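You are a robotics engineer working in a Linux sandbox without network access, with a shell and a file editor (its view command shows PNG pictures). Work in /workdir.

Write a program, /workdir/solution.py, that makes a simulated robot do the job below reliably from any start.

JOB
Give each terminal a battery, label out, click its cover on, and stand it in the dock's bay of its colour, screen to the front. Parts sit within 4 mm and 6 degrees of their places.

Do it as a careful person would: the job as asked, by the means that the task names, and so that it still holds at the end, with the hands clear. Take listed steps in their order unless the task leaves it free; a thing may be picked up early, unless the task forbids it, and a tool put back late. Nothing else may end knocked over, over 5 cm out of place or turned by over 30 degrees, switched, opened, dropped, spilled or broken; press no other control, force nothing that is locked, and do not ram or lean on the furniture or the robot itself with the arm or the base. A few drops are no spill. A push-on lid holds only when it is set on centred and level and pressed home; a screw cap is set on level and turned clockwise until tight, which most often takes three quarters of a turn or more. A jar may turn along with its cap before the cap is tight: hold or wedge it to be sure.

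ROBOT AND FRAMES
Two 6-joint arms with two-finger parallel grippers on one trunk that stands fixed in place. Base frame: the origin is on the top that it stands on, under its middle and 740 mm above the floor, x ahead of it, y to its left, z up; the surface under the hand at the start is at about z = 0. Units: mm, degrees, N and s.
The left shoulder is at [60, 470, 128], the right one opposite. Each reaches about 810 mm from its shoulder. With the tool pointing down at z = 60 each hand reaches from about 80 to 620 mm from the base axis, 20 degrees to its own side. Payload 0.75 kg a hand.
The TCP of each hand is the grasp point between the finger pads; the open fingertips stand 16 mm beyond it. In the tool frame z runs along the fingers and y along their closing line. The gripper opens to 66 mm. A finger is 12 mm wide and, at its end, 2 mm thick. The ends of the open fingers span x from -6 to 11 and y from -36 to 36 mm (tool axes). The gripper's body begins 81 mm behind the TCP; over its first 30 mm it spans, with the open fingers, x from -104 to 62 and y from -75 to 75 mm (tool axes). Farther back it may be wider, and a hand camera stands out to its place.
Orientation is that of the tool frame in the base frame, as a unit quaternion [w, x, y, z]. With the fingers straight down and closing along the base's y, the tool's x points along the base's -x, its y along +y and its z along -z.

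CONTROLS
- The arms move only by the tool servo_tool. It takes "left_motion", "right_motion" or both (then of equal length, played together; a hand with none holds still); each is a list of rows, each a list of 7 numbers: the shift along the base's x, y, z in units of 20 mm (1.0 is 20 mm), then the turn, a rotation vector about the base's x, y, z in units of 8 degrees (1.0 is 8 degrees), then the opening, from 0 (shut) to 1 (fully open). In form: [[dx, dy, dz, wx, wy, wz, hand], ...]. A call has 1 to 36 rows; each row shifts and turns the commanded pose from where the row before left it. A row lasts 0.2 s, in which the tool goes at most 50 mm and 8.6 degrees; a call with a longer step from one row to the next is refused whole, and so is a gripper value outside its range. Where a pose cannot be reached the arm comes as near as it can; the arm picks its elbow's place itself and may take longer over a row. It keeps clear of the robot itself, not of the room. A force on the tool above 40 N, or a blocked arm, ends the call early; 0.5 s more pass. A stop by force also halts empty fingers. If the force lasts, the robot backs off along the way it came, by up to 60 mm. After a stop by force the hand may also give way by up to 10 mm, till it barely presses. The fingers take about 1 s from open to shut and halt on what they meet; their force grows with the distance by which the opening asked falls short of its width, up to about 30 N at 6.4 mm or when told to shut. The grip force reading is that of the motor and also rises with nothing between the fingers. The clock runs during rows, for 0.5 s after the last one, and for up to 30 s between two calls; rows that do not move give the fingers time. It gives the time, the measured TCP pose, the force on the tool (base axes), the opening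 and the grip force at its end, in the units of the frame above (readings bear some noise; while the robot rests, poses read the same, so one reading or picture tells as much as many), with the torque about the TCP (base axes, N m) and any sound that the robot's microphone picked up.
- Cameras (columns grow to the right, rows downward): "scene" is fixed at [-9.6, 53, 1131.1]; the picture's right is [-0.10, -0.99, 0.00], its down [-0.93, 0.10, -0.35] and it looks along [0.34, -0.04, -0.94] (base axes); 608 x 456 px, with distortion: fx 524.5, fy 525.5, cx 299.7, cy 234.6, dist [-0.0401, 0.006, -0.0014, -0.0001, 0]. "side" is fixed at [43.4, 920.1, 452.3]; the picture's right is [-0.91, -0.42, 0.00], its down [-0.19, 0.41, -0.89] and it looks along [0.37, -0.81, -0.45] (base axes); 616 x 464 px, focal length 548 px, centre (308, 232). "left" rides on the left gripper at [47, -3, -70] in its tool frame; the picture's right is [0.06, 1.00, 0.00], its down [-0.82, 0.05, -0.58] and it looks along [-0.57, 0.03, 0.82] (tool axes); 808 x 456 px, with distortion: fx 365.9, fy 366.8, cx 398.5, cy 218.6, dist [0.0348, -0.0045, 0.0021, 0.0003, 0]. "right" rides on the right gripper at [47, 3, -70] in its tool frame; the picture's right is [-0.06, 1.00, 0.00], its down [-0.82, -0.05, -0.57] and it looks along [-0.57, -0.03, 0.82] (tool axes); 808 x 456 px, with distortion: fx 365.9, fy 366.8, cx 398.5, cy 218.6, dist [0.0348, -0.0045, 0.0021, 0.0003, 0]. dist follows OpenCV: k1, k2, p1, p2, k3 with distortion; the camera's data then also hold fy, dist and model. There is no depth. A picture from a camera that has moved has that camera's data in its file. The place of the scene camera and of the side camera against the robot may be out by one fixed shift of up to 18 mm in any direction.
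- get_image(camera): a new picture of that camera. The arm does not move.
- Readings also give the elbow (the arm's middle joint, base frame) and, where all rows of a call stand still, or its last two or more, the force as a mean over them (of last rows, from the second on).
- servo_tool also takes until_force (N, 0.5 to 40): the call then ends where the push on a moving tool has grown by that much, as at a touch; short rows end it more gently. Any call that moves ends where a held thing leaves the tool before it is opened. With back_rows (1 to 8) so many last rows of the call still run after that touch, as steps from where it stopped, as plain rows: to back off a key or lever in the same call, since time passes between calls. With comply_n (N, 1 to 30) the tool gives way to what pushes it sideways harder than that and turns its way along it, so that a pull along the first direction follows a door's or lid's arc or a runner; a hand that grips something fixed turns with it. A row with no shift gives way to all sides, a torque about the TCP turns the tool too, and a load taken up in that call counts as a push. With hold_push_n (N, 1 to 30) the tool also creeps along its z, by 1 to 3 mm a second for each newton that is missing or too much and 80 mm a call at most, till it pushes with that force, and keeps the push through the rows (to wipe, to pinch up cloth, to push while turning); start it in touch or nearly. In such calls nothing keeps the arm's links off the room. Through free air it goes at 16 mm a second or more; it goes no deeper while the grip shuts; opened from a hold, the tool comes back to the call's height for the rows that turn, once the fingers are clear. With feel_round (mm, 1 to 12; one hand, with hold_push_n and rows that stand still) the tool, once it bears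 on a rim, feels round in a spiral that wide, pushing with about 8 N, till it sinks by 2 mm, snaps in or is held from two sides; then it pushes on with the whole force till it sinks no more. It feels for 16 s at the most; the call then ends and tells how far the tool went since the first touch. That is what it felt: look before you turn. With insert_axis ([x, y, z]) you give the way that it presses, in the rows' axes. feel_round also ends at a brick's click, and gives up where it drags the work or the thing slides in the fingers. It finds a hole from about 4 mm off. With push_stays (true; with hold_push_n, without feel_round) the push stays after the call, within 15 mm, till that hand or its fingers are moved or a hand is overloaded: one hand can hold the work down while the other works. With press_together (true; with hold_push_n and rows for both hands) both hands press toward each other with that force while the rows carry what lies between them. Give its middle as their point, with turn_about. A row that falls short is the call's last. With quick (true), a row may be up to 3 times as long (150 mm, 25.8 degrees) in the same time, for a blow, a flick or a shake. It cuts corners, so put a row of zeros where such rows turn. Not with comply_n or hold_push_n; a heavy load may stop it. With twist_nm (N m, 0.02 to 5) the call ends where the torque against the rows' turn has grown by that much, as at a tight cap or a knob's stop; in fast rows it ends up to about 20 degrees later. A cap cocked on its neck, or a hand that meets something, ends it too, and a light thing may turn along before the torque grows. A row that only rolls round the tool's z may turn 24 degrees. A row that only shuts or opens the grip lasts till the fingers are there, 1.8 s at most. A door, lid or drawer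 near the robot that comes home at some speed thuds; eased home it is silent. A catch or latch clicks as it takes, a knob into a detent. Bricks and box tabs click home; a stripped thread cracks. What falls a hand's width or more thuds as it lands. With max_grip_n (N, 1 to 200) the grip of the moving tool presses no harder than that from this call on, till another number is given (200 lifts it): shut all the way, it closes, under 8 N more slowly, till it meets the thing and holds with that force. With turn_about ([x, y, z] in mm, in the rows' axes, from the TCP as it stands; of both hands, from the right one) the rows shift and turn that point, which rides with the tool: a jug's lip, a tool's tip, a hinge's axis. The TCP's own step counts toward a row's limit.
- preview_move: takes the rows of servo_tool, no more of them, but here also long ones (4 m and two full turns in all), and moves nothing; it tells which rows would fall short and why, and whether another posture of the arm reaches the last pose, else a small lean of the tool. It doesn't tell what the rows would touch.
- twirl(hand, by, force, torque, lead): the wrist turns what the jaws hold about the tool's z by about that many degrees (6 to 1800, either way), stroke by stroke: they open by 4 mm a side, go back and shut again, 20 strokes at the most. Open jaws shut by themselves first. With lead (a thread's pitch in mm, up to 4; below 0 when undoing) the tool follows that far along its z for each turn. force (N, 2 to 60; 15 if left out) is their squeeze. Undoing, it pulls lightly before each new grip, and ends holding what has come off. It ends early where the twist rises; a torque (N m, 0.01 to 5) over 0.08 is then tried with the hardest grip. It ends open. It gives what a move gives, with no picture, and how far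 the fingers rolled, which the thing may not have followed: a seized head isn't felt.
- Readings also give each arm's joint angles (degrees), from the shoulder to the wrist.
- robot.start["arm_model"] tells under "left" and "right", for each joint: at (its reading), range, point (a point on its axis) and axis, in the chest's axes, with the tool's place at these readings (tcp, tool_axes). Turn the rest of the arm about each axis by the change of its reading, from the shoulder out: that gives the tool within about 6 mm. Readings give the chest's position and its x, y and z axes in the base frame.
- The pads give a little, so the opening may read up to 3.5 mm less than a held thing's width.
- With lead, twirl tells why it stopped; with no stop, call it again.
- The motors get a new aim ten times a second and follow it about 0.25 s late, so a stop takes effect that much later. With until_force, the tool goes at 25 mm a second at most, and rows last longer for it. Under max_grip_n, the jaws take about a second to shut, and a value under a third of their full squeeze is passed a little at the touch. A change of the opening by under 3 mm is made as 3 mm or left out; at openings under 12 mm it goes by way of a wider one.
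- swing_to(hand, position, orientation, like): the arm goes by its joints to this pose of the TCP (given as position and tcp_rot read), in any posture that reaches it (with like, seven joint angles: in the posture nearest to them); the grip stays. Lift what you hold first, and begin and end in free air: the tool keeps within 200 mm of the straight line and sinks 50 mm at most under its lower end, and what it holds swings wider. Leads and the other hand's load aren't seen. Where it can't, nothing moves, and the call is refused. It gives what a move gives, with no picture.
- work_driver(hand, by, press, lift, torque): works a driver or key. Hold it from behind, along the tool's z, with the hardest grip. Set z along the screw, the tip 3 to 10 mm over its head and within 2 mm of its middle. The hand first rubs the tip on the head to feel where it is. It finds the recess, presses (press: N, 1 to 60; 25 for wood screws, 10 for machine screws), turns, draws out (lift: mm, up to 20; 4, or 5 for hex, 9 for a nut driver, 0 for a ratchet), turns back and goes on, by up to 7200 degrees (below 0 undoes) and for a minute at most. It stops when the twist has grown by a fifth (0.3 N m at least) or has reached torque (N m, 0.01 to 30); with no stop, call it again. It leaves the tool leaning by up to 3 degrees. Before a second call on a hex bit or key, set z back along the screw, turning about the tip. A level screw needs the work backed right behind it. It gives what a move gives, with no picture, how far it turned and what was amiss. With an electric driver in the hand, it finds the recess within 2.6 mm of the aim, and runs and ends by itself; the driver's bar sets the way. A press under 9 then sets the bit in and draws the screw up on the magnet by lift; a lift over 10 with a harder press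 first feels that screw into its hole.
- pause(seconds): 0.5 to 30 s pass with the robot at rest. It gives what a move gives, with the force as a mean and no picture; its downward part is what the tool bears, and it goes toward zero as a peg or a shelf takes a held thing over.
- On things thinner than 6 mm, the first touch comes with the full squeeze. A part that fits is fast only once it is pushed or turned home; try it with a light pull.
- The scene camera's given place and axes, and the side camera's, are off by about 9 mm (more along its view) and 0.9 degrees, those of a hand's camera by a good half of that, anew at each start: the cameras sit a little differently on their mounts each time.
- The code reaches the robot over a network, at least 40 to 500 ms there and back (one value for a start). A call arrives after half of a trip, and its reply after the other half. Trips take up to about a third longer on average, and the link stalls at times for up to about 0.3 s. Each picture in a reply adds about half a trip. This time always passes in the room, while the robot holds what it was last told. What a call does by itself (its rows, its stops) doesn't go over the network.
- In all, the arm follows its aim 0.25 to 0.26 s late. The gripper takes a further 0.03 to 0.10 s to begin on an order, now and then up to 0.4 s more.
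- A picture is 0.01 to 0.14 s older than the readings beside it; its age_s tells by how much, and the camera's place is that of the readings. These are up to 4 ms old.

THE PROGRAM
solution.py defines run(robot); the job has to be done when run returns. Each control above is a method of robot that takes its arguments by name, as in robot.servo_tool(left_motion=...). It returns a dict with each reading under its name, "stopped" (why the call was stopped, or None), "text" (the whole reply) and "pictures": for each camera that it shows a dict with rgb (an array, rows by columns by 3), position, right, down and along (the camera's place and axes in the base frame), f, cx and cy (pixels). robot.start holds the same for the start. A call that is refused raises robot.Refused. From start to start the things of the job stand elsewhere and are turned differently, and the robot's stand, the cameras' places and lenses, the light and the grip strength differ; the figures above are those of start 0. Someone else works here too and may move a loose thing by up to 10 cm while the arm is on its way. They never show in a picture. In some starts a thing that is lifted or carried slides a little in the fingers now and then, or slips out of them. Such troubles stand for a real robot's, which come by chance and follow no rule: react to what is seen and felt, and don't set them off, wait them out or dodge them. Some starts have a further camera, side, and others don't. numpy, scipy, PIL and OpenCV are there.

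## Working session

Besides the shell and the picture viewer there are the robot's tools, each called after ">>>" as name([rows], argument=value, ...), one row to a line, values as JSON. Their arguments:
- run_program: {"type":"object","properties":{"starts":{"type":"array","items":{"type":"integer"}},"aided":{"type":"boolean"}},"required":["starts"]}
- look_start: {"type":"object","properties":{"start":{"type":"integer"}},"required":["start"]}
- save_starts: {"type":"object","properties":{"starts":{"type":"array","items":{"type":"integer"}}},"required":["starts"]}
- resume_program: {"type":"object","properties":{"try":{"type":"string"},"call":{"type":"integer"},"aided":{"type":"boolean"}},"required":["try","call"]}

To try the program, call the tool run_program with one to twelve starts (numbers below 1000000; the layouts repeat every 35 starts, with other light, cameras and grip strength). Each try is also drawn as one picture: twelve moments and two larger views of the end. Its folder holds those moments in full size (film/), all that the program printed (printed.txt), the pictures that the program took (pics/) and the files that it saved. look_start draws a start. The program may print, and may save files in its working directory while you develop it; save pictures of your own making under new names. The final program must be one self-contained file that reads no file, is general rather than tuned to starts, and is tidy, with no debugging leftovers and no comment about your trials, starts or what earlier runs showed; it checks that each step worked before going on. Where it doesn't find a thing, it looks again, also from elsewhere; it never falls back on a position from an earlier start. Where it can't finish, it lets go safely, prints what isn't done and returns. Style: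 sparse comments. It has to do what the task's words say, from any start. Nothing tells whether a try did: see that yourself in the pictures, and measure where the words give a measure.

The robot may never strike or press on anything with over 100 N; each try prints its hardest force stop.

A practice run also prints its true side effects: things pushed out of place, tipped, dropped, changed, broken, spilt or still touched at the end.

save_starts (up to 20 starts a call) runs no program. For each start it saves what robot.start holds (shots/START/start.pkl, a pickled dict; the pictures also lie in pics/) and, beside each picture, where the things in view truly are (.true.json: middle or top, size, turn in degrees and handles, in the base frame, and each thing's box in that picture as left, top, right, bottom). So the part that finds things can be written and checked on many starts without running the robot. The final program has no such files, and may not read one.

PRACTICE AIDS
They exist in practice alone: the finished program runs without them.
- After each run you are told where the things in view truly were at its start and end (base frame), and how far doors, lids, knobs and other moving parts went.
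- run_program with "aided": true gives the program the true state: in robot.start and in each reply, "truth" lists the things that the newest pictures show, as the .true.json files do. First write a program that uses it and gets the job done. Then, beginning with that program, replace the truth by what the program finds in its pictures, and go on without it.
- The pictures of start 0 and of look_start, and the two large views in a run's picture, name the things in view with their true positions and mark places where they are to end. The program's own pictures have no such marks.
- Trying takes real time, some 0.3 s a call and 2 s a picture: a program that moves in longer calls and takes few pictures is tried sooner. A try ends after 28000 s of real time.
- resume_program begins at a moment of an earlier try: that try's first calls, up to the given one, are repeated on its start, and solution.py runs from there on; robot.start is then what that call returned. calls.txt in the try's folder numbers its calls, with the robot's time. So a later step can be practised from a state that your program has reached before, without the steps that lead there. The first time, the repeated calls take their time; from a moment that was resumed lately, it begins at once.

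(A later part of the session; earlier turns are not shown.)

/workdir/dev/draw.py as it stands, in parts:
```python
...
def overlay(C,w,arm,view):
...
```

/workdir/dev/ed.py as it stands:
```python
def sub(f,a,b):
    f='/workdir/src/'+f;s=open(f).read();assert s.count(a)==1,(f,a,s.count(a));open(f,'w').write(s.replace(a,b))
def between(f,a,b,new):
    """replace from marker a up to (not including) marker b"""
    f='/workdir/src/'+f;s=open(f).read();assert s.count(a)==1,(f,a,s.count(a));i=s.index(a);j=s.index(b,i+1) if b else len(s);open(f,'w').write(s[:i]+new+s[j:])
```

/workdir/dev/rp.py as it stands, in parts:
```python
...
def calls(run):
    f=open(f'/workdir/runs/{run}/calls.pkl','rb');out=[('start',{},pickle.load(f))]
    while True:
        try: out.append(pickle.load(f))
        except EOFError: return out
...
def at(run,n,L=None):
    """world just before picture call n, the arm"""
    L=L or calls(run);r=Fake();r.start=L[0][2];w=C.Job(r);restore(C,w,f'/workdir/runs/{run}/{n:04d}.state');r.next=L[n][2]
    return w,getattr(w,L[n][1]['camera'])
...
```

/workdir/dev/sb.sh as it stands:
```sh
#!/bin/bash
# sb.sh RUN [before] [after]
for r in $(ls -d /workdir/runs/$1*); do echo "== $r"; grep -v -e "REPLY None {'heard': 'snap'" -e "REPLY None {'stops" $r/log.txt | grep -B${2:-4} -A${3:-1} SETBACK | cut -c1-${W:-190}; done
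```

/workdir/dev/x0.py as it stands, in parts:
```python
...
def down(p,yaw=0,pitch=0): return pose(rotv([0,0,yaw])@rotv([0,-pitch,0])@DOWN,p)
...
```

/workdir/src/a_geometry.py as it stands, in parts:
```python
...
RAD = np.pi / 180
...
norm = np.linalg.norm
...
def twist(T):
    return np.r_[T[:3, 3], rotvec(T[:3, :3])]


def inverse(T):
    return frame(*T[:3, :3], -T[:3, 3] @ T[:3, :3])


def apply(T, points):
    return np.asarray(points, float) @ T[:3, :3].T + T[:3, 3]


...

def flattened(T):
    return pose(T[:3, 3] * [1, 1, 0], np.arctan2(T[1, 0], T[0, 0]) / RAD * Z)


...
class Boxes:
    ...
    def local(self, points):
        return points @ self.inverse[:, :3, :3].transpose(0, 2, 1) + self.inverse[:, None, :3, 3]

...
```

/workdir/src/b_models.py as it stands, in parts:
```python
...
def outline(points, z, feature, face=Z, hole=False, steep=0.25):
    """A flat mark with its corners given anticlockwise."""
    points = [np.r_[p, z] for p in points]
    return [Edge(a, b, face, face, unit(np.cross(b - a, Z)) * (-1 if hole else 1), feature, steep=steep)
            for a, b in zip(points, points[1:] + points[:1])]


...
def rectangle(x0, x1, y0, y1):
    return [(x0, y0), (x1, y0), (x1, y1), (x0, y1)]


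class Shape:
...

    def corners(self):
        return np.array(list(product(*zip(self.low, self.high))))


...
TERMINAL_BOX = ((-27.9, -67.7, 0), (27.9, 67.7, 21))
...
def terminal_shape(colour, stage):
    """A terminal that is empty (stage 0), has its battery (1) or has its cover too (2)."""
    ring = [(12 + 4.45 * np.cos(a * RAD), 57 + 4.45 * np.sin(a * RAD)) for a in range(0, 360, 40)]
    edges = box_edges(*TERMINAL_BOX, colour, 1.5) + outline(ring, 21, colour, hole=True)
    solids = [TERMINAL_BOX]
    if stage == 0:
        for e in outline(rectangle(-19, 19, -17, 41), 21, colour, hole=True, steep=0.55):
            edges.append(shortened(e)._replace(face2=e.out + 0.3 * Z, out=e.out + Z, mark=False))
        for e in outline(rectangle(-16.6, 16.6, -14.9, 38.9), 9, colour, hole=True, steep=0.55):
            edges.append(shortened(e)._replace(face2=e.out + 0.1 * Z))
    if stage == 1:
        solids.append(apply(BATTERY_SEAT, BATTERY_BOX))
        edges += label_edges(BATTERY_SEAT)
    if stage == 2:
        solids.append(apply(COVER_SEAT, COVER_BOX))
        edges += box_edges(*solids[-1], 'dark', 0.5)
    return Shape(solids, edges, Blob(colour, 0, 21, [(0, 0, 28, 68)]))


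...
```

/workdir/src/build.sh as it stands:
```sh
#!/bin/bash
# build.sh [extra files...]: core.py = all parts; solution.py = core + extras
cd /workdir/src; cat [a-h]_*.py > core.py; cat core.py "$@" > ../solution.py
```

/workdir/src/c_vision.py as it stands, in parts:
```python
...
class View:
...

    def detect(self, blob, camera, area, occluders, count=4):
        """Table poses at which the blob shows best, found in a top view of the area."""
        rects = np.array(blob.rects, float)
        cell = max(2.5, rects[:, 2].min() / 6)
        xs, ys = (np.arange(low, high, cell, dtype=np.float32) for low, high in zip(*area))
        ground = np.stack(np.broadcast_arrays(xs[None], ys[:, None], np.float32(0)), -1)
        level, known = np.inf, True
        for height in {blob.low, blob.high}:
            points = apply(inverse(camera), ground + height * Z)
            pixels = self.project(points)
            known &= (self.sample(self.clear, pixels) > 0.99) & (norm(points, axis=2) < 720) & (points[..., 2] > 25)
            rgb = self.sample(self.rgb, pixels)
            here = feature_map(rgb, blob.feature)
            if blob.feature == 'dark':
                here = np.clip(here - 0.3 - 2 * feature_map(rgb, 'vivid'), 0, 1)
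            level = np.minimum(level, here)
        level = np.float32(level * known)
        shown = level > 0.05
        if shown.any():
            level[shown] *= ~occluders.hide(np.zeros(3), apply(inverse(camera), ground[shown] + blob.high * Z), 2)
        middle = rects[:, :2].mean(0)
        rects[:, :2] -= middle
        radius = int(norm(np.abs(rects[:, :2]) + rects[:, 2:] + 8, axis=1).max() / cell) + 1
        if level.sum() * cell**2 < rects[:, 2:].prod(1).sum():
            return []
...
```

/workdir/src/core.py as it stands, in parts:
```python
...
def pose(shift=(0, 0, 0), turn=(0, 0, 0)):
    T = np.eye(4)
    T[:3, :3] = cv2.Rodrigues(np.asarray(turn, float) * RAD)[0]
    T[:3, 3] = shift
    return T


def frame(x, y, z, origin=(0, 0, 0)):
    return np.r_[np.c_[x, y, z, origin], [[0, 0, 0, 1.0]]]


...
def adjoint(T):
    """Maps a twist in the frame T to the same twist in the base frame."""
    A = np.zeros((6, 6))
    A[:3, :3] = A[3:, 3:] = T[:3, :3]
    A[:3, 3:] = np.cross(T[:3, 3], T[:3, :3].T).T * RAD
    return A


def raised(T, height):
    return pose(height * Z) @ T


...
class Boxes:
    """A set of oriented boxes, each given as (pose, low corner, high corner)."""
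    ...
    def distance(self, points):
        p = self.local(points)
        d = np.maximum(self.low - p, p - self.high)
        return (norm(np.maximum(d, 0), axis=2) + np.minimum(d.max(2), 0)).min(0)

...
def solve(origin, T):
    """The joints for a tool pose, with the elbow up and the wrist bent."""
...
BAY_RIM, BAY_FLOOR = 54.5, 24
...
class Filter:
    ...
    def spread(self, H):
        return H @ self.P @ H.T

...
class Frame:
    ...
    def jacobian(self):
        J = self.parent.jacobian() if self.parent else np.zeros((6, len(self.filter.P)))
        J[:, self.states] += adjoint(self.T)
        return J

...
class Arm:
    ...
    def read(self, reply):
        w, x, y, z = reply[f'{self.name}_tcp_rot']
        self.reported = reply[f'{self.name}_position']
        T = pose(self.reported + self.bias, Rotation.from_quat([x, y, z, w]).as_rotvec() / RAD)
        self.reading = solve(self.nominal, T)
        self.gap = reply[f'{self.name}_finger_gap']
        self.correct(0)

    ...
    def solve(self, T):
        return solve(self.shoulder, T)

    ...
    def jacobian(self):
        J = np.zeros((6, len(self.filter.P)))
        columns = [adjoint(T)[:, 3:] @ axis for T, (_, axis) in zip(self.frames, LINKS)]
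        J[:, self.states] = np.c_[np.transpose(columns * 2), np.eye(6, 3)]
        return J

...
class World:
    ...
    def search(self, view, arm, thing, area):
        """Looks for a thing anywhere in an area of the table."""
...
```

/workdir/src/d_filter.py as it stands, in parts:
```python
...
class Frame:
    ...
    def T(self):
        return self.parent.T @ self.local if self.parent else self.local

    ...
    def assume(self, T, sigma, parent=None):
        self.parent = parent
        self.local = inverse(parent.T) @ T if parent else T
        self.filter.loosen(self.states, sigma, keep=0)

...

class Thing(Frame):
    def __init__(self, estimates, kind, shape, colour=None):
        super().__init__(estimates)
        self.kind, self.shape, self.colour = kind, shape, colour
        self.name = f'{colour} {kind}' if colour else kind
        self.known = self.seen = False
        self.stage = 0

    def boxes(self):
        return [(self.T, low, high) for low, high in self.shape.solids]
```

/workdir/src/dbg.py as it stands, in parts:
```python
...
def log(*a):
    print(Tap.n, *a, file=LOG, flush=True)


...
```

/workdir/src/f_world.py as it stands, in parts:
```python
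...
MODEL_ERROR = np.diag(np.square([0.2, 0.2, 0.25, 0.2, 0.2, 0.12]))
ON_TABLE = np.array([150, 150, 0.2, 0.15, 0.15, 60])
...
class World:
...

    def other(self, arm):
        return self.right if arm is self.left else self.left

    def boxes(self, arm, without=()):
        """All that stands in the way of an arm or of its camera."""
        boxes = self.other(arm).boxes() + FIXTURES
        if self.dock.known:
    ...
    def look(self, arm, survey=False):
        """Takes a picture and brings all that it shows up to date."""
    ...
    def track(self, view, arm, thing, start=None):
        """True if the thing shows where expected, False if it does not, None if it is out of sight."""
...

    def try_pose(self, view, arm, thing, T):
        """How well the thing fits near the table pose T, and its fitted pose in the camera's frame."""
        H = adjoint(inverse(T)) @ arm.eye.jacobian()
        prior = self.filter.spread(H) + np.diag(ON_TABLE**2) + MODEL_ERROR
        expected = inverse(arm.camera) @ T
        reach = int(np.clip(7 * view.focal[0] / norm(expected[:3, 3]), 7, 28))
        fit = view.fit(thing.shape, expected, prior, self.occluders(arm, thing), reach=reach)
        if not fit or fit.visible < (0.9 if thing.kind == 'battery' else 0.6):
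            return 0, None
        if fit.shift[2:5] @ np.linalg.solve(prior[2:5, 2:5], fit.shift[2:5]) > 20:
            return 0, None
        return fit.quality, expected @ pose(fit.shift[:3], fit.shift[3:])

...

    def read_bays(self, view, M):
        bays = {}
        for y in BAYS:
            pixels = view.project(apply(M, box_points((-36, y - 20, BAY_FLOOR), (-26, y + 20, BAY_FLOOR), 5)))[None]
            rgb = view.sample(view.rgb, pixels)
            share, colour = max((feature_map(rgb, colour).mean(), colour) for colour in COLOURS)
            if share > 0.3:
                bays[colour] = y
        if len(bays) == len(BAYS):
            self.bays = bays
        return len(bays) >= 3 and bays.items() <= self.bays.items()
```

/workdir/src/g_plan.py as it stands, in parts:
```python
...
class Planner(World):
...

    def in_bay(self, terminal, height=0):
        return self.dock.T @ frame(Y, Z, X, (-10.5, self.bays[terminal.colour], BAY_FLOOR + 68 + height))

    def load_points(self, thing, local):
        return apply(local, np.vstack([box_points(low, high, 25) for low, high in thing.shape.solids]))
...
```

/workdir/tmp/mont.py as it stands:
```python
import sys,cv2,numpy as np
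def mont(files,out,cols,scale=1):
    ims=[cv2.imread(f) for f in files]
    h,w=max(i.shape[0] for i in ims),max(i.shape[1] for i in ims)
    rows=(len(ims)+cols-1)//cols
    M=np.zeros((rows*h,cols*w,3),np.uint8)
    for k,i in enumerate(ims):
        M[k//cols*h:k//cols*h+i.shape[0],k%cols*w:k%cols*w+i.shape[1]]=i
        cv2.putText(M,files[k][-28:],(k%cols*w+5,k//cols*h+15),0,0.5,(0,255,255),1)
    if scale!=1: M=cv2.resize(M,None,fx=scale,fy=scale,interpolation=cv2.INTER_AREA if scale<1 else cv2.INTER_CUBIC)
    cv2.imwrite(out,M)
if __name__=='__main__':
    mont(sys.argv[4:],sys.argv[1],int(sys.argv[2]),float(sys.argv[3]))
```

View /workdir/tmp/m.png

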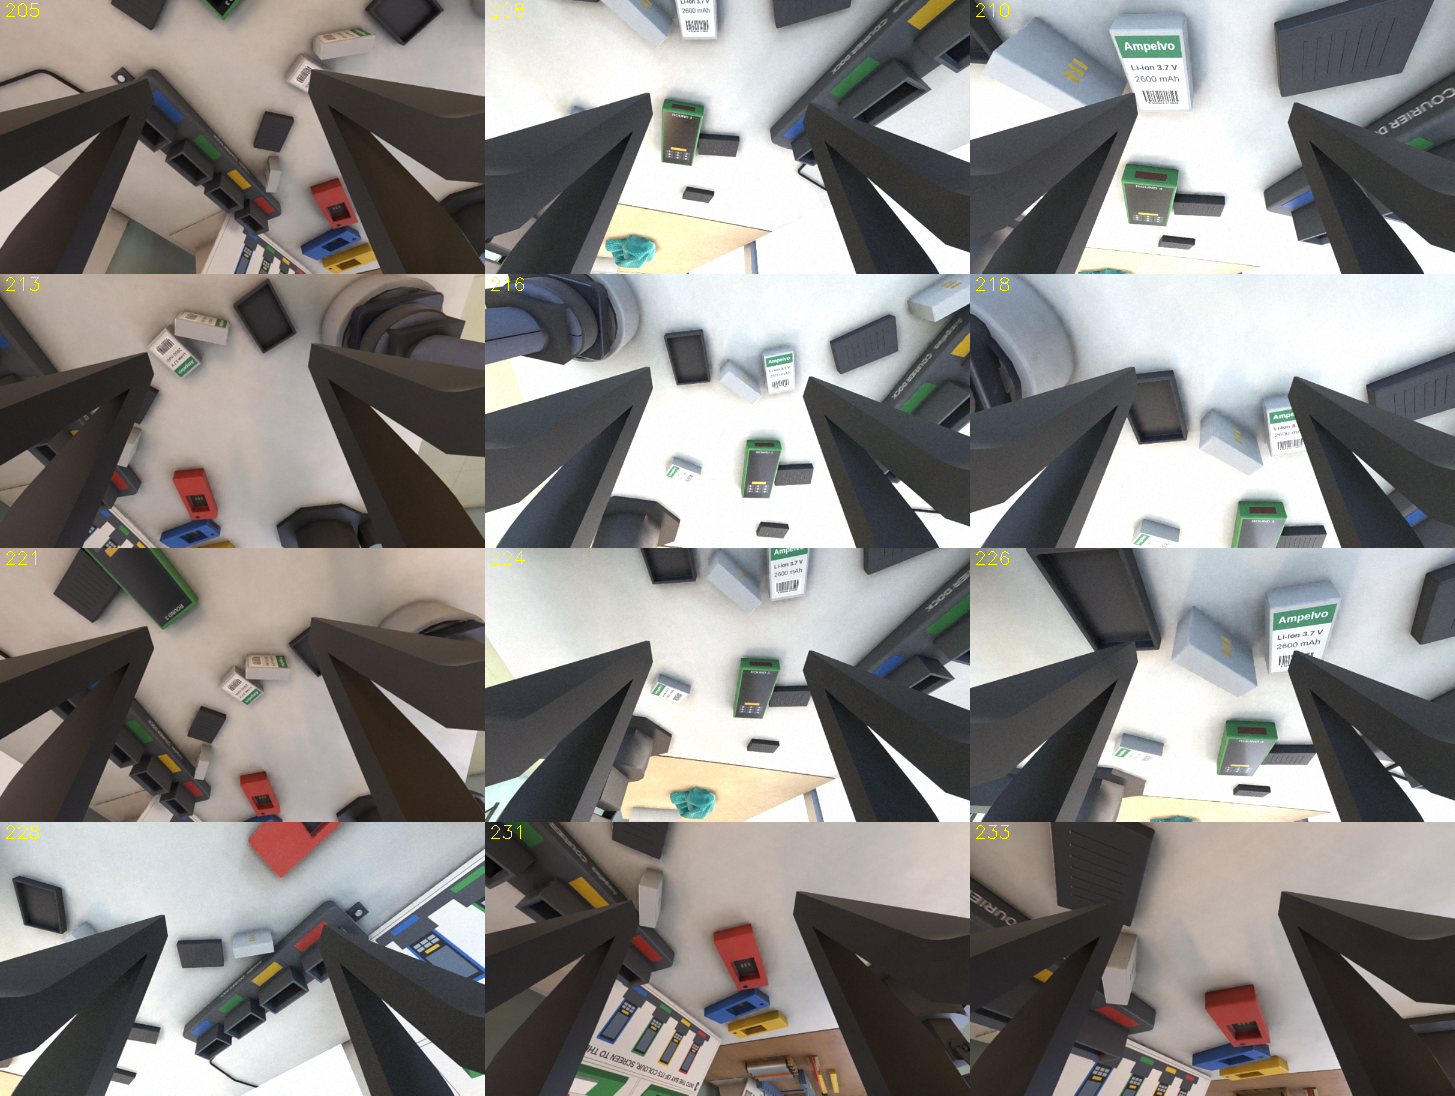

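```bash
cd /workdir; cp -r src bak/src_024; cat dev/draw.py dev/st.py; W=170 dev/sb.sh 022_start22 6 3 | tail -24; grep -n "\.width\|\.high\b\|\.low\b\|corners()\|GRASP_POINT\|stage" src/[a-h]_*.py | cut -c1-170
```

```text
import cv2,numpy as np
def overlay(C,w,arm,view):
    im=np.clip(view.rgb,0,255).astype(np.uint8)[...,::-1].copy()
    cs,_=cv2.findContours((view.clear<.5).astype(np.uint8),cv2.RETR_LIST,cv2.CHAIN_APPROX_SIMPLE);cv2.drawContours(im,cs,-1,(200,120,0),1)
    for t in w.things:
        if not t.known: continue
        M=C.inverse(arm.camera)@t.T
        if np.linalg.norm(M[:3,3])>750: continue
        px=view.edge_points(t.shape,M,w.occluders(arm,t))[2]
        col=(0,255,0) if t.seen else (255,0,255) if t.seen is None else (0,0,255)
        for p in px: cv2.circle(im,tuple((p*8).astype(int)),7,col,-1,cv2.LINE_AA,3)
    return im
import pickle
def restore(C,w,path):
    s=pickle.load(open(path,'rb'));w.filter.P=s['P'].astype(float);w.bays=s['bays']
    byid={t.states[0]:t for t in w.things};w.things=[byid[d['states'][0]] for d in s['things']]
    for a,d in zip(w.arms,s['arms']):
        a.eye.local=d.pop('eye');h=d.pop('held');d.pop('robot',0);vars(a).update(d);a.held=None if h is None else w.things[h];a.correct(0)
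    for t,d in zip(w.things,s['things']):
        p=d.pop('parent');vars(t).update(d);t.parent=p and getattr(w,p)
        if t.kind=='terminal': t.shape=C.terminal_shape(t.colour,min(t.stage,2))
    vars(w).update(s.get('more',{}))
494 look r .....+ 0.1s
494   align [1.7 2.6 0.2] 0.3
496 look r .....+ 0.1s
496   align [ 0.1 -0.1  0.9] 0.4
497   force [-2.8, -3.4, 27.5] (array([-0.6, -0.3, -0.1]), np.float64(0.2138957080011327))
498 REPLY stopped in row 13 (right hand): the force on the tool passed its limit at 40 N (the readings are from after the stop); the commanded pose is now the measured on
498 SETBACK the right arm was stopped
501 drag cover right [ 140.3 -351.5    0.1   -0.    -0.    56.3] [ 215.3 -351.5    0.1   -0.    -0.    56.3] [   7.    -0.    27.6   -0.  -165.    -0. ]
503 look r .....x 0.1s
503 SETBACK the cover is not where it was
507 look r +.+..+ 0.2s
507 pick cover right [ 199.  -347.1    0.     0.     0.    53.9] [  -0.    -6.5   21.7 -107.9  107.9   33. ]
509 look r .....+ 0.1s
--
513   align [-0.7 -0.4  0.1] 0.5
514 clasp cover 45.1
516 look r ..+..+ 0.1s
516 held [-0.6  0.1 -0.4  0.1  0.1  0.1]
520 look r +.++.+ 0.1s
522 look r ...+.+ 0.1s
522 SETBACK the yellow terminal is not where it was
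526 look r ++_+.+ 0.2s
528 look r ++_+.+ 0.1s
531 look l +++++. 0.7s
src/a_geometry.py:85:        self.low = np.array([low for _, low, _ in boxes], float)[:, None]
src/a_geometry.py:86:        self.high = np.array([high for _, _, high in boxes], float)[:, None]
src/a_geometry.py:93:        d = np.maximum(self.low - p, p - self.high)
src/a_geometry.py:100:        a, b = (self.low - margin - start) / ray, (self.high + margin - start) / ray
src/b_models.py:44:        self.low, self.high = np.min([s[0] for s in solids], 0), np.max([s[1] for s in solids], 0)
src/b_models.py:45:        self.width = self.high[0] - self.low[0]
src/b_models.py:68:        return np.array(list(product(*zip(self.low, self.high))))
src/b_models.py:87:def terminal_shape(colour, stage):
src/b_models.py:88:    """A terminal that is empty (stage 0), has its battery (1) or has its cover too (2)."""
src/b_models.py:92:    if stage == 0:
src/b_models.py:97:    if stage == 1:
src/b_models.py:100:    if stage == 2:
src/c_vision.py:151:        for height in {blob.low, blob.high}:
src/c_vision.py:163:            level[shown] *= ~occluders.hide(np.zeros(3), apply(inverse(camera), ground[shown] + blob.high * Z), 2)
src/d_filter.py:71:        self.stage = 0
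src/f_world.py:135:            marked = apply(options[0], [(x, y, thing.shape.blob.high / 2) for x, y, _, _ in thing.shape.blob.rects])
src/g_plan.py:7:GRASP_POINT = {'terminal': (0, -8, 4), 'battery': (0, 0, 10), 'cover': (0, 0, 4)}
src/g_plan.py:120:                        grasp = Grasp(arm, top_grasp(GRASP_POINT[thing.kind], yaw, tilt), min(thing.shape.width + spare, FULL_GAP))
src/g_plan.py:152:        tools = [T @ top_grasp(point, 180) for point in (GRASP_POINT['terminal'], (0, 12, 22))]
src/h_job.py:43:        if not -4.5 < arm.gap - thing.shape.width < 2:
src/h_job.py:54:        self.check(arm, arm.grip(thing.shape.width + 9))
src/h_job.py:63:        clear = thing.shape.high[2] - GRASP_POINT[thing.kind][2] + 6
src/h_job.py:132:        terminal.stage += 1
src/h_job.py:133:        terminal.shape = terminal_shape(terminal.colour, terminal.stage)
src/h_job.py:207:        terminal.stage = 3
src/h_job.py:264:        kind, seat, fit = (('battery', BATTERY_SEAT, self.seat_battery), ('cover', COVER_SEAT, self.click_cover))[terminal.stage]
src/h_job.py:281:            if thing.known and thing not in (self.dock, terminal) and thing.stage < 3:
src/h_job.py:287:        self.pick(terminal, Grasp(giver, top_grasp(GRASP_POINT['terminal'], 180), FULL_GAP))
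src/h_job.py:296:        elif terminal.stage < 2:
src/h_job.py:304:            if arm.held and arm.gap < arm.held.shape.width - 4.5:
src/h_job.py:327:        while waiting := [t for t in self.terminals if t.stage < 3 and setbacks[t] < PATIENCE]:
src/h_job.py:328:            terminal = min(waiting, key=lambda t: (-t.stage, norm(t.T[:2, 3] - WORK_SPOT)))
src/h_job.py:340:        print([t.stage for t in self.terminals])
```

```bash
cd /workdir; ./py tmp/mont.py tmp/m.png 2 0.8 runs/022_start22/{0520,0522,0526,0531}.jpg
```

```text
(no output)
```

View /workdir/tmp/m.png

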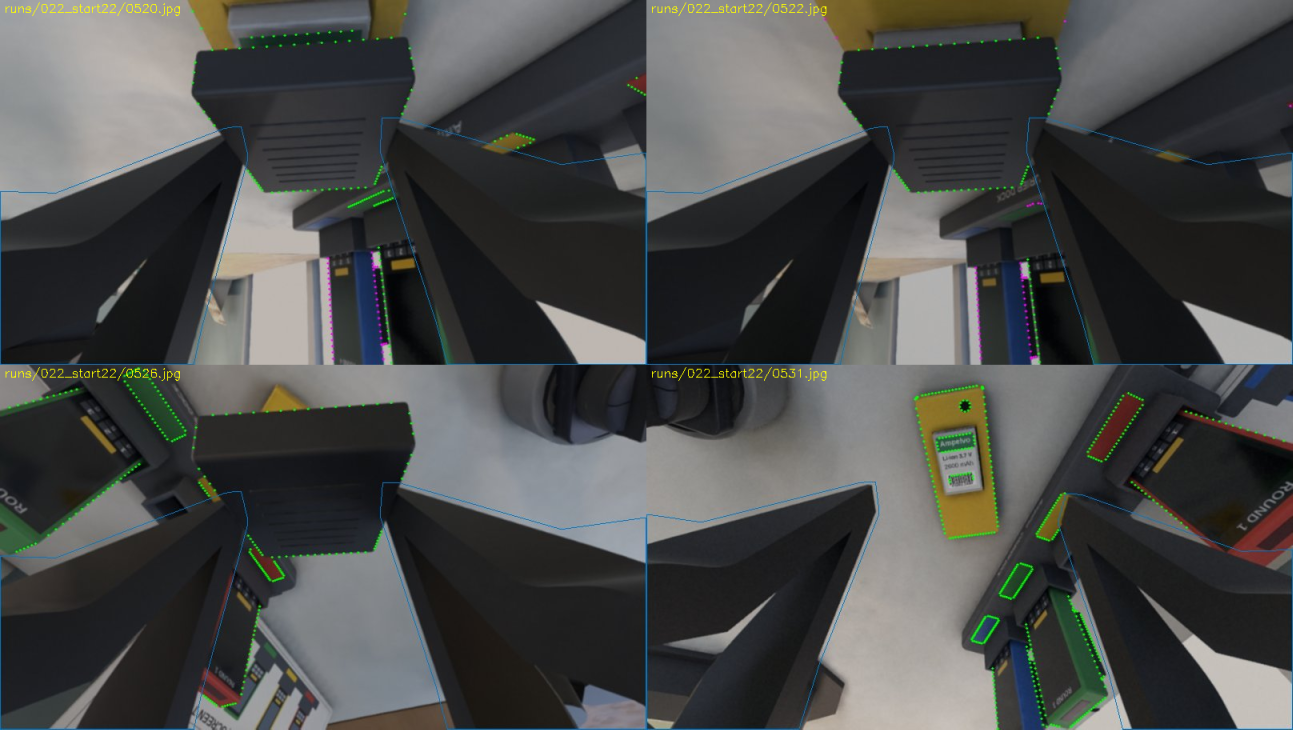

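```bash
cd /workdir; cat > tmp/tilts.py <<'E'
from rp import *
import glob,re
for f in sorted(glob.glob('/workdir/runs/02[02]_*/log.txt')):
    L=open(f).read().split('\n')
    for i,l in enumerate(L):
        m=re.match(r'(\d+) pick (battery|cover) (\w+) \[(.*)\] \[(.*)\]',l)
        if m:
            t=np.array(m[5].split(),float);P=C.pose(t[:3],t[3:]);tilt=np.degrees(np.arcsin(P[2,0]))
            if abs(tilt)>5:
                nxt=[x for x in L[i+1:] if re.search('seated|SETBACK| put ',x)][0]
                print(f.split('/')[-2],m[1],m[2],'tilt %.0f'%tilt,nxt[:70])
E
./py tmp/tilts.py
```

```text
022_start22 507 cover tilt -34 522 SETBACK the yellow terminal is not where it was
022_start43 268 battery tilt 24 290 seated battery [-0.5  1.  -0.3  2.2  0.1  0. ]
022_start51 385 battery tilt 24 406 seated battery [ 0.3  0.7 -0.4 -0.4  0.  -0. ]
022_start55 498 cover tilt 12 523 seated cover [ 0.2 -0.4  0.4  0.3  0.2  0.8]
022_start69 438 battery tilt 12 451 SETBACK the right arm was stopped
```

```bash
cd /workdir; cat > tmp/e.py <<'E'
from ed import *
# ---- geometry
sub('a_geometry.py','''def flattened(T):''','''def above(T, height):
    """T shifted along its most upright axis."""
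    up = T[:3, np.abs(T[2, :3]).argmax()]
    return pose(height * np.sign(up[2]) * up) @ T


def flattened(T):''')
# ---- models
sub('b_models.py','''        self.low, self.high = np.min([s[0] for s in solids], 0), np.max([s[1] for s in solids], 0)
        self.width = self.high[0] - self.low[0]
''','''        self.corners = np.array([corner for solid in solids for corner in product(*zip(*solid))])
''')
sub('b_models.py','''    def corners(self):
        return np.array(list(product(*zip(self.low, self.high))))
''','''    def lying(self, roll):
        """The pose on the table's origin when rolled about its length."""
        x, _, z = apply(pose(turn=roll * Y), self.corners).T
        return pose((-(x.min() + x.max()) / 2, 0, -z.min()), roll * Y)
''')
sub('b_models.py','''    solids = [TERMINAL_BOX]
''','''    edges += outline(rectangle(-12.6, 12.6, -24.3, -16.5), 0, 'yellow', face=-Z, steep=0.4)
    solids = [TERMINAL_BOX]
''')
# ---- things
between('d_filter.py','class Thing(Frame):',None,'''class Thing(Frame):
    def __init__(self, estimates, kind, shape, colour=None):
        super().__init__(estimates)
        self.kind, self.shape, self.colour = kind, shape, colour
        self.name = f'{colour} {kind}' if colour else kind
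        self.known = self.seen = self.astray = False
        self.stage = 0

    def boxes(self):
        return [(self.T, low, high) for low, high in self.shape.solids]

    def lose(self):
        self.assume(self.T, np.zeros(6))
        self.known, self.astray = False, True

    @property
    def roll(self):
        """Which face is down, as a turn about the length; for a held thing, once the hand points down."""
        x, _, z = -self.local[2, :3] if self.parent else self.local[2, :3]
        return 90 * round(np.arctan2(-x, z) / RAD / 90) % 360

    def settled(self):
        """The nearest pose flat on the table."""
        lying = self.shape.lying(self.roll)
        return flattened(self.T @ inverse(lying)) @ lying

    def awry(self):
        """Whether it stands on its side, or leans or lies on something else."""
        off = twist(inverse(self.settled()) @ self.T)
        return self.roll % 180 > 0 or norm(off[:3]) > 3.5 or norm(off[3:]) > 6


''')
# ---- vision
sub('c_vision.py','''    def detect(self, blob, camera, area, occluders, count=4):
        """Table poses at which the blob shows best, found in a top view of the area."""''','''    def detect(self, blob, camera, area, occluders, hollow=False, count=4):
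        """Table poses at which the blob shows best in a top view of the area; if hollow, its rim will do."""''')
sub('c_vision.py','''            level = np.minimum(level, here)
''','''            if hollow:
                here = cv2.morphologyEx(cv2.dilate(here * known, None), cv2.MORPH_CLOSE, np.ones((15, 15)))
            level = np.minimum(level, here)
''')
E
./py tmp/e.py; sed -n 140,170p src/c_vision.py
```

```text
        quality = ((groups[hit].sum(0) + slack * hit.mean()) / (groups.sum(0) + slack)).min()
        visible = len(index) / len(shape.seen_from(inverse(M)[:3, 3])[0])
        return Fit(twist(inverse(expected) @ M), covariance, quality, visible)

    def detect(self, blob, camera, area, occluders, hollow=False, count=4):
        """Table poses at which the blob shows best in a top view of the area; if hollow, its rim will do."""
        rects = np.array(blob.rects, float)
        cell = max(2.5, rects[:, 2].min() / 6)
        xs, ys = (np.arange(low, high, cell, dtype=np.float32) for low, high in zip(*area))
        ground = np.stack(np.broadcast_arrays(xs[None], ys[:, None], np.float32(0)), -1)
        level, known = np.inf, True
        for height in {blob.low, blob.high}:
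            points = apply(inverse(camera), ground + height * Z)
            pixels = self.project(points)
            known &= (self.sample(self.clear, pixels) > 0.99) & (norm(points, axis=2) < 720) & (points[..., 2] > 25)
            rgb = self.sample(self.rgb, pixels)
            here = feature_map(rgb, blob.feature)
            if blob.feature == 'dark':
                here = np.clip(here - 0.3 - 2 * feature_map(rgb, 'vivid'), 0, 1)
            if hollow:
                here = cv2.morphologyEx(cv2.dilate(here * known, None), cv2.MORPH_CLOSE, np.ones((15, 15)))
            level = np.minimum(level, here)
        level = np.float32(level * known)
        shown = level > 0.05
        if shown.any():
            level[shown] *= ~occluders.hide(np.zeros(3), apply(inverse(camera), ground[shown] + blob.high * Z), 2)
        middle = rects[:, :2].mean(0)
        rects[:, :2] -= middle
        radius = int(norm(np.abs(rects[:, :2]) + rects[:, 2:] + 8, axis=1).max() / cell) + 1
        if level.sum() * cell**2 < rects[:, 2:].prod(1).sum():
            return []
```

```bash
cd /workdir; cat > tmp/e.py <<'E'
from ed import *
sub('f_world.py','''NUDGE = ''','''TUMBLED = np.array([25, 25, 25, 15, 15, 15])
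NUDGE = ''')
sub('f_world.py','''    def other(self, arm):
        return self.right if arm is self.left else self.left
''','''    def other(self, arm):
        return self.right if arm is self.left else self.left

    def in_bay(self, terminal, height=0):
        return self.dock.T @ frame(Y, Z, X, (-10.5, self.bays[terminal.colour], BAY_FLOOR + 68 + height))
''')
sub('g_plan.py','''    def in_bay(self, terminal, height=0):
        return self.dock.T @ frame(Y, Z, X, (-10.5, self.bays[terminal.colour], BAY_FLOOR + 68 + height))

''','')
between('f_world.py','    def try_pose(','    def read_bays(','''    def try_pose(self, view, arm, thing, T, sigma):
        """How well the thing fits near the pose T, and its fitted pose."""
        H = adjoint(inverse(T)) @ arm.eye.jacobian()
        prior = self.filter.spread(H) + np.diag(sigma**2) + MODEL_ERROR
        expected = inverse(arm.camera) @ T
        reach = int(np.clip(7 * view.focal[0] / norm(expected[:3, 3]), 7, 28))
        fit = view.fit(thing.shape, expected, prior, self.occluders(arm, thing), reach=reach)
        if not fit or fit.visible < (0.9 if thing.kind == 'battery' else 0.6):
            return 0, T
        if fit.shift[2:5] @ np.linalg.solve(prior[2:5, 2:5], fit.shift[2:5]) > 20:
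            return 0, T
        return fit.quality, T @ pose(fit.shift[:3], fit.shift[3:])

    def candidates(self, view, arm, thing, area):
        """Groups of rival poses. A thing that has gone astray may lie on others, and a terminal on any face."""
        occluders = self.occluders(arm, thing)
        if not thing.astray:
            return view.detect(thing.shape.blob, arm.camera, area, occluders)
        rolls = (0, 90, 180, 270) if thing.colour else (0,)
        groups = [[self.in_bay(thing)]] if thing.stage == 2 else []
        for height in (0, 25, 55):
            for ways in view.detect(thing.shape.blob, raised(arm.camera, -height), area, occluders, bool(thing.colour)):
                groups.append([raised(T, height) @ thing.shape.lying(roll) for T in ways for roll in rolls])
        return groups

    def search(self, view, arm, thing, area):
        """Looks for a thing anywhere in an area of the table."""
        alike = [t for t in self.things if t.known and t is not thing and t.kind == thing.kind and not t.colour]
        wells = [t for t in self.terminals if t.stage == 0 and thing.kind == 'battery' and thing.astray]
        taken = Boxes(self.boxes(arm, [thing] + wells))
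        marks = [(x, y, thing.shape.blob.high / 2) for x, y, _, _ in thing.shape.blob.rects]
        sigma = TUMBLED if thing.astray else ON_TABLE
        found = []
        for options in self.candidates(view, arm, thing, area):
            if taken.distance(apply(options[0], marks)).min() < 4 and not thing.astray:
                continue
            fits = [(*self.try_pose(view, arm, thing, T, sigma), T) for T in options]
            quality, fitted, T = max(fits, key=lambda fit: fit[0])
            rivals = [fit[0] + 0.12 for fit in fits if norm(twist(inverse(fitted) @ fit[1])[3:]) > 30]
            if thing.astray:
                T = fitted
                if taken.distance(apply(T, marks)).min() < 0 and T[2, 1] < 0.9 or apply(T, thing.shape.corners)[:, 2].min() < -9:
                    continue
            if quality > max([0.72] + rivals) and all(norm((t.T - T)[:3, 3]) > (12 if thing.astray else 36) for t in alike):
                found.append((quality, inverse(arm.camera) @ fitted, T))
        if not found:
            return False
        _, M, T = max(found, key=lambda fit: fit[0])
        if thing is self.dock and not self.read_bays(view, M):
            return False
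        if thing.known and self.track(view, arm, thing, M):
            return True
        thing.assume(T, sigma)
        thing.known = bool(self.track(view, arm, thing, M))
        return thing.known

''')
E
./py tmp/e.py; sed -i 's/t.shape=C.terminal_shape(t.colour,min(t.stage,2))/t.stage=min(t.stage,2);t.shape=C.terminal_shape(t.colour,t.stage)/' dev/st.py; src/build.sh; grep -A16 -i "at its end\|at the end\|truly" runs/024_start37/printed.txt | head -5; ls runs/024_start37 | grep -v "state\|jpg"
cat > tmp/tumb.py <<'E'
from rp import *
run,a,b=sys.argv[1],int(sys.argv[2]),int(sys.argv[3]);L=calls(run)
for n in range(a,min(b+1,len(L))):
    if L[n][0]!='get_image': continue
    w,arm=at(run,n,L);lost=[t for t in w.things if not t.known]
    for t in lost: t.astray=True
    t0=time.process_time();v=w.look(arm,True)
    print(n,arm.name[0],marks(w),'%.1fs'%(time.process_time()-t0))
    for t in lost:
        if t.known: print('     ',t.name,C.twist(t.T@C.inverse(t.shape.lying(t.roll))),t.roll,t.awry())
    cv2.imwrite(f'/workdir/tmp/o_{n}.jpg',overlay(C,w,arm,v))
E
./py tmp/tumb.py 024_start37 190 233; ./py tmp/tumb.py 024_start43 194 236
```

```text
calls.pkl
calls.txt
film
film.png
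log.txt
pics
printed.txt
solution.py
190 l +_.+..__++_+. 2.6s
      green terminal [ 269.8 -210.2   -0.6    0.7    0.3   12.7] 180 False
193 r +_._..__++_.. 2.3s
195 r +_._+.__++_.. 1.4s
198 l +_._..__++_++ 1.7s
201 r ++._..__++_.. 2.3s
      red terminal [299.9 270.    0.2  -0.    0.1  -4.9] 0 False
203 r +_._..__++_.. 1.7s
205 r +_._..__.+_+. 2.6s
208 l +_.+..__+++.+ 1.8s
      green terminal [ 269.7 -208.9    0.4    1.     0.3   12.6] 180 False
      cover [ 329.  -196.6   10.9    3.4   -2.2  110.1] 0 True
210 l +_._..__++_++ 2.0s
213 r +_._..__+++.. 1.8s
      cover [111.4 -31.3   1.7  -3.2  -0.8  20.9] 0 False
216 l +_.+.+__+++++ 3.0s
      green terminal [ 270.  -209.8   -0.2    0.5    0.    13.1] 180 False
      cover [111.5 -30.7  -0.3   0.9   0.9  20.7] 0 False
218 l ._._.+__+++.. 2.6s
      cover [111.6 -30.2   0.6   0.8   0.3  20.7] 0 False
221 r +_._..__++++. 2.8s
      cover [ 246.3 -188.5   55.    -0.4   25.1   14.1] 0 True
224 l +_.+.+__+++.+ 1.9s
      green terminal [ 270.1 -210.4   -0.6    0.4    0.1   12.9] 180 False
      cover [ 325.1 -183.1   20.5    8.3   -0.4  103.7] 0 True
226 l ._._..__+++.+ 1.7s
      cover [111.5 -30.4   0.   -0.   -0.4  20.9] 0 False
228 l +_._..__.+++. 1.7s
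      cover [111.2 -31.6  -1.1   0.2   0.2  20.7] 0 False
231 r ++._..__.+_.. 2.3s
      red terminal [300.4 272.3  -1.2   0.6   0.   -4.7] 0 False
233 r +_+_..__.+_.. 1.8s
194 r ++.x.+__.._.. 1.9s
197 l +..+.++_.+_++ 1.4s
      battery [ 511.6 -278.9   14.3   -0.5    1.7  -79.8] 0 True
199 l +..x..+_.+_+. 1.5s
      battery [356.  -79.9   2.2 -18.  -14.2 -44.1] 0 True
201 l +..x..+_.+_+. 1.6s
      battery [347.3 -75.9   5.3 -23.9   7.  -54.1] 0 True
204 r ++.+..+_.._.. 1.7s
      battery [ 424.2  218.9   58.1   -3.8    3.7 -106.1] 0 True
206 r .++.+.__.._.. 1.4s
208 r ++.+.+__.._.. 1.6s
211 l +.....__+++.+ 1.2s
      cover [ 274.4 -228.5   22.     4.    -5.3   88.4] 0 True
213 l +.....__.+_++ 1.4s
216 r .+.+..__.._.. 1.5s
219 l +..+..__.+_++ 1.3s
221 l ......__.+_+. 0.5s
224 r +....+__.+_.. 1.6s
227 l +.....__.+_++ 1.1s
229 l ......__.._++ 0.7s
231 l +..+.+__+._.+ 1.3s
234 r ++.x.+__.._.. 1.7s
236 r +.+.+.__.._.. 1.3s
```

```bash
cd /workdir; cat > tmp/tumb.py <<'E'
from rp import *
run,a,b=sys.argv[1],int(sys.argv[2]),int(sys.argv[3]);L=calls(run)
tp=C.World.try_pose;Q=[]
def try_pose(s,view,arm,thing,T,sigma):
    r=tp(s,view,arm,thing,T,sigma);Q.append((thing,r,np.linalg.norm((arm.camera-r[1])[:3,3])));return r
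C.World.try_pose=try_pose
for n in range(a,min(b+1,len(L))):
    if L[n][0]!='get_image': continue
    w,arm=at(run,n,L);lost=[t for t in w.things if not t.known];Q.clear()
    for t in lost: t.astray=True
    t0=time.process_time();v=w.look(arm,True)
    for t in lost:
        if t.known:
            q=max((r[0],d) for th,r,d in Q if th is t and np.linalg.norm((r[1]-t.T)[:3,3])<8)
            print(n,t.name,C.twist(t.T@C.inverse(t.shape.lying(t.roll))),t.roll,t.awry(),'q %.2f d %.0f'%q)
    cv2.imwrite(f'/workdir/tmp/o_{n}.jpg',overlay(C,w,arm,v))
E
./py tmp/tumb.py 024_start37 190 233; ./py tmp/tumb.py 024_start43 194 236;  ./py tmp/mont.py tmp/m.png 2 0.8 tmp/o_{197,199,204,211}.jpg
```

```text
190 green terminal [ 269.8 -210.2   -0.6    0.7    0.3   12.7] 180 False q 0.81 d 452
201 red terminal [299.9 270.    0.2  -0.    0.1  -4.9] 0 False q 0.89 d 434
208 green terminal [ 269.7 -208.9    0.4    1.     0.3   12.6] 180 False q 0.86 d 353
208 cover [ 329.  -196.6   10.9    3.4   -2.2  110.1] 0 True q 0.76 d 362
213 cover [111.4 -31.3   1.7  -3.2  -0.8  20.9] 0 False q 1.00 d 282
216 green terminal [ 270.  -209.8   -0.2    0.5    0.    13.1] 180 False q 0.81 d 414
216 cover [111.5 -30.7  -0.3   0.9   0.9  20.7] 0 False q 1.00 d 296
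218 cover [111.6 -30.2   0.6   0.8   0.3  20.7] 0 False q 1.00 d 200
221 cover [ 246.3 -188.5   55.    -0.4   25.1   14.1] 0 True q 0.81 d 238
224 green terminal [ 270.1 -210.4   -0.6    0.4    0.1   12.9] 180 False q 0.86 d 363
224 cover [ 325.1 -183.1   20.5    8.3   -0.4  103.7] 0 True q 0.91 d 365
226 cover [111.5 -30.4   0.   -0.   -0.4  20.9] 0 False q 1.00 d 156
228 cover [111.2 -31.6  -1.1   0.2   0.2  20.7] 0 False q 1.00 d 406
231 red terminal [300.4 272.3  -1.2   0.6   0.   -4.7] 0 False q 0.82 d 366Traceback (most recent call last):
  File "/workdir/tmp/tumb.py", line 14, in <module>
    q=max((r[0],d) for th,r,d in Q if th is t and np.linalg.norm((r[1]-t.T)[:3,3])<8)
ValueError: max() iterable argument is empty
```

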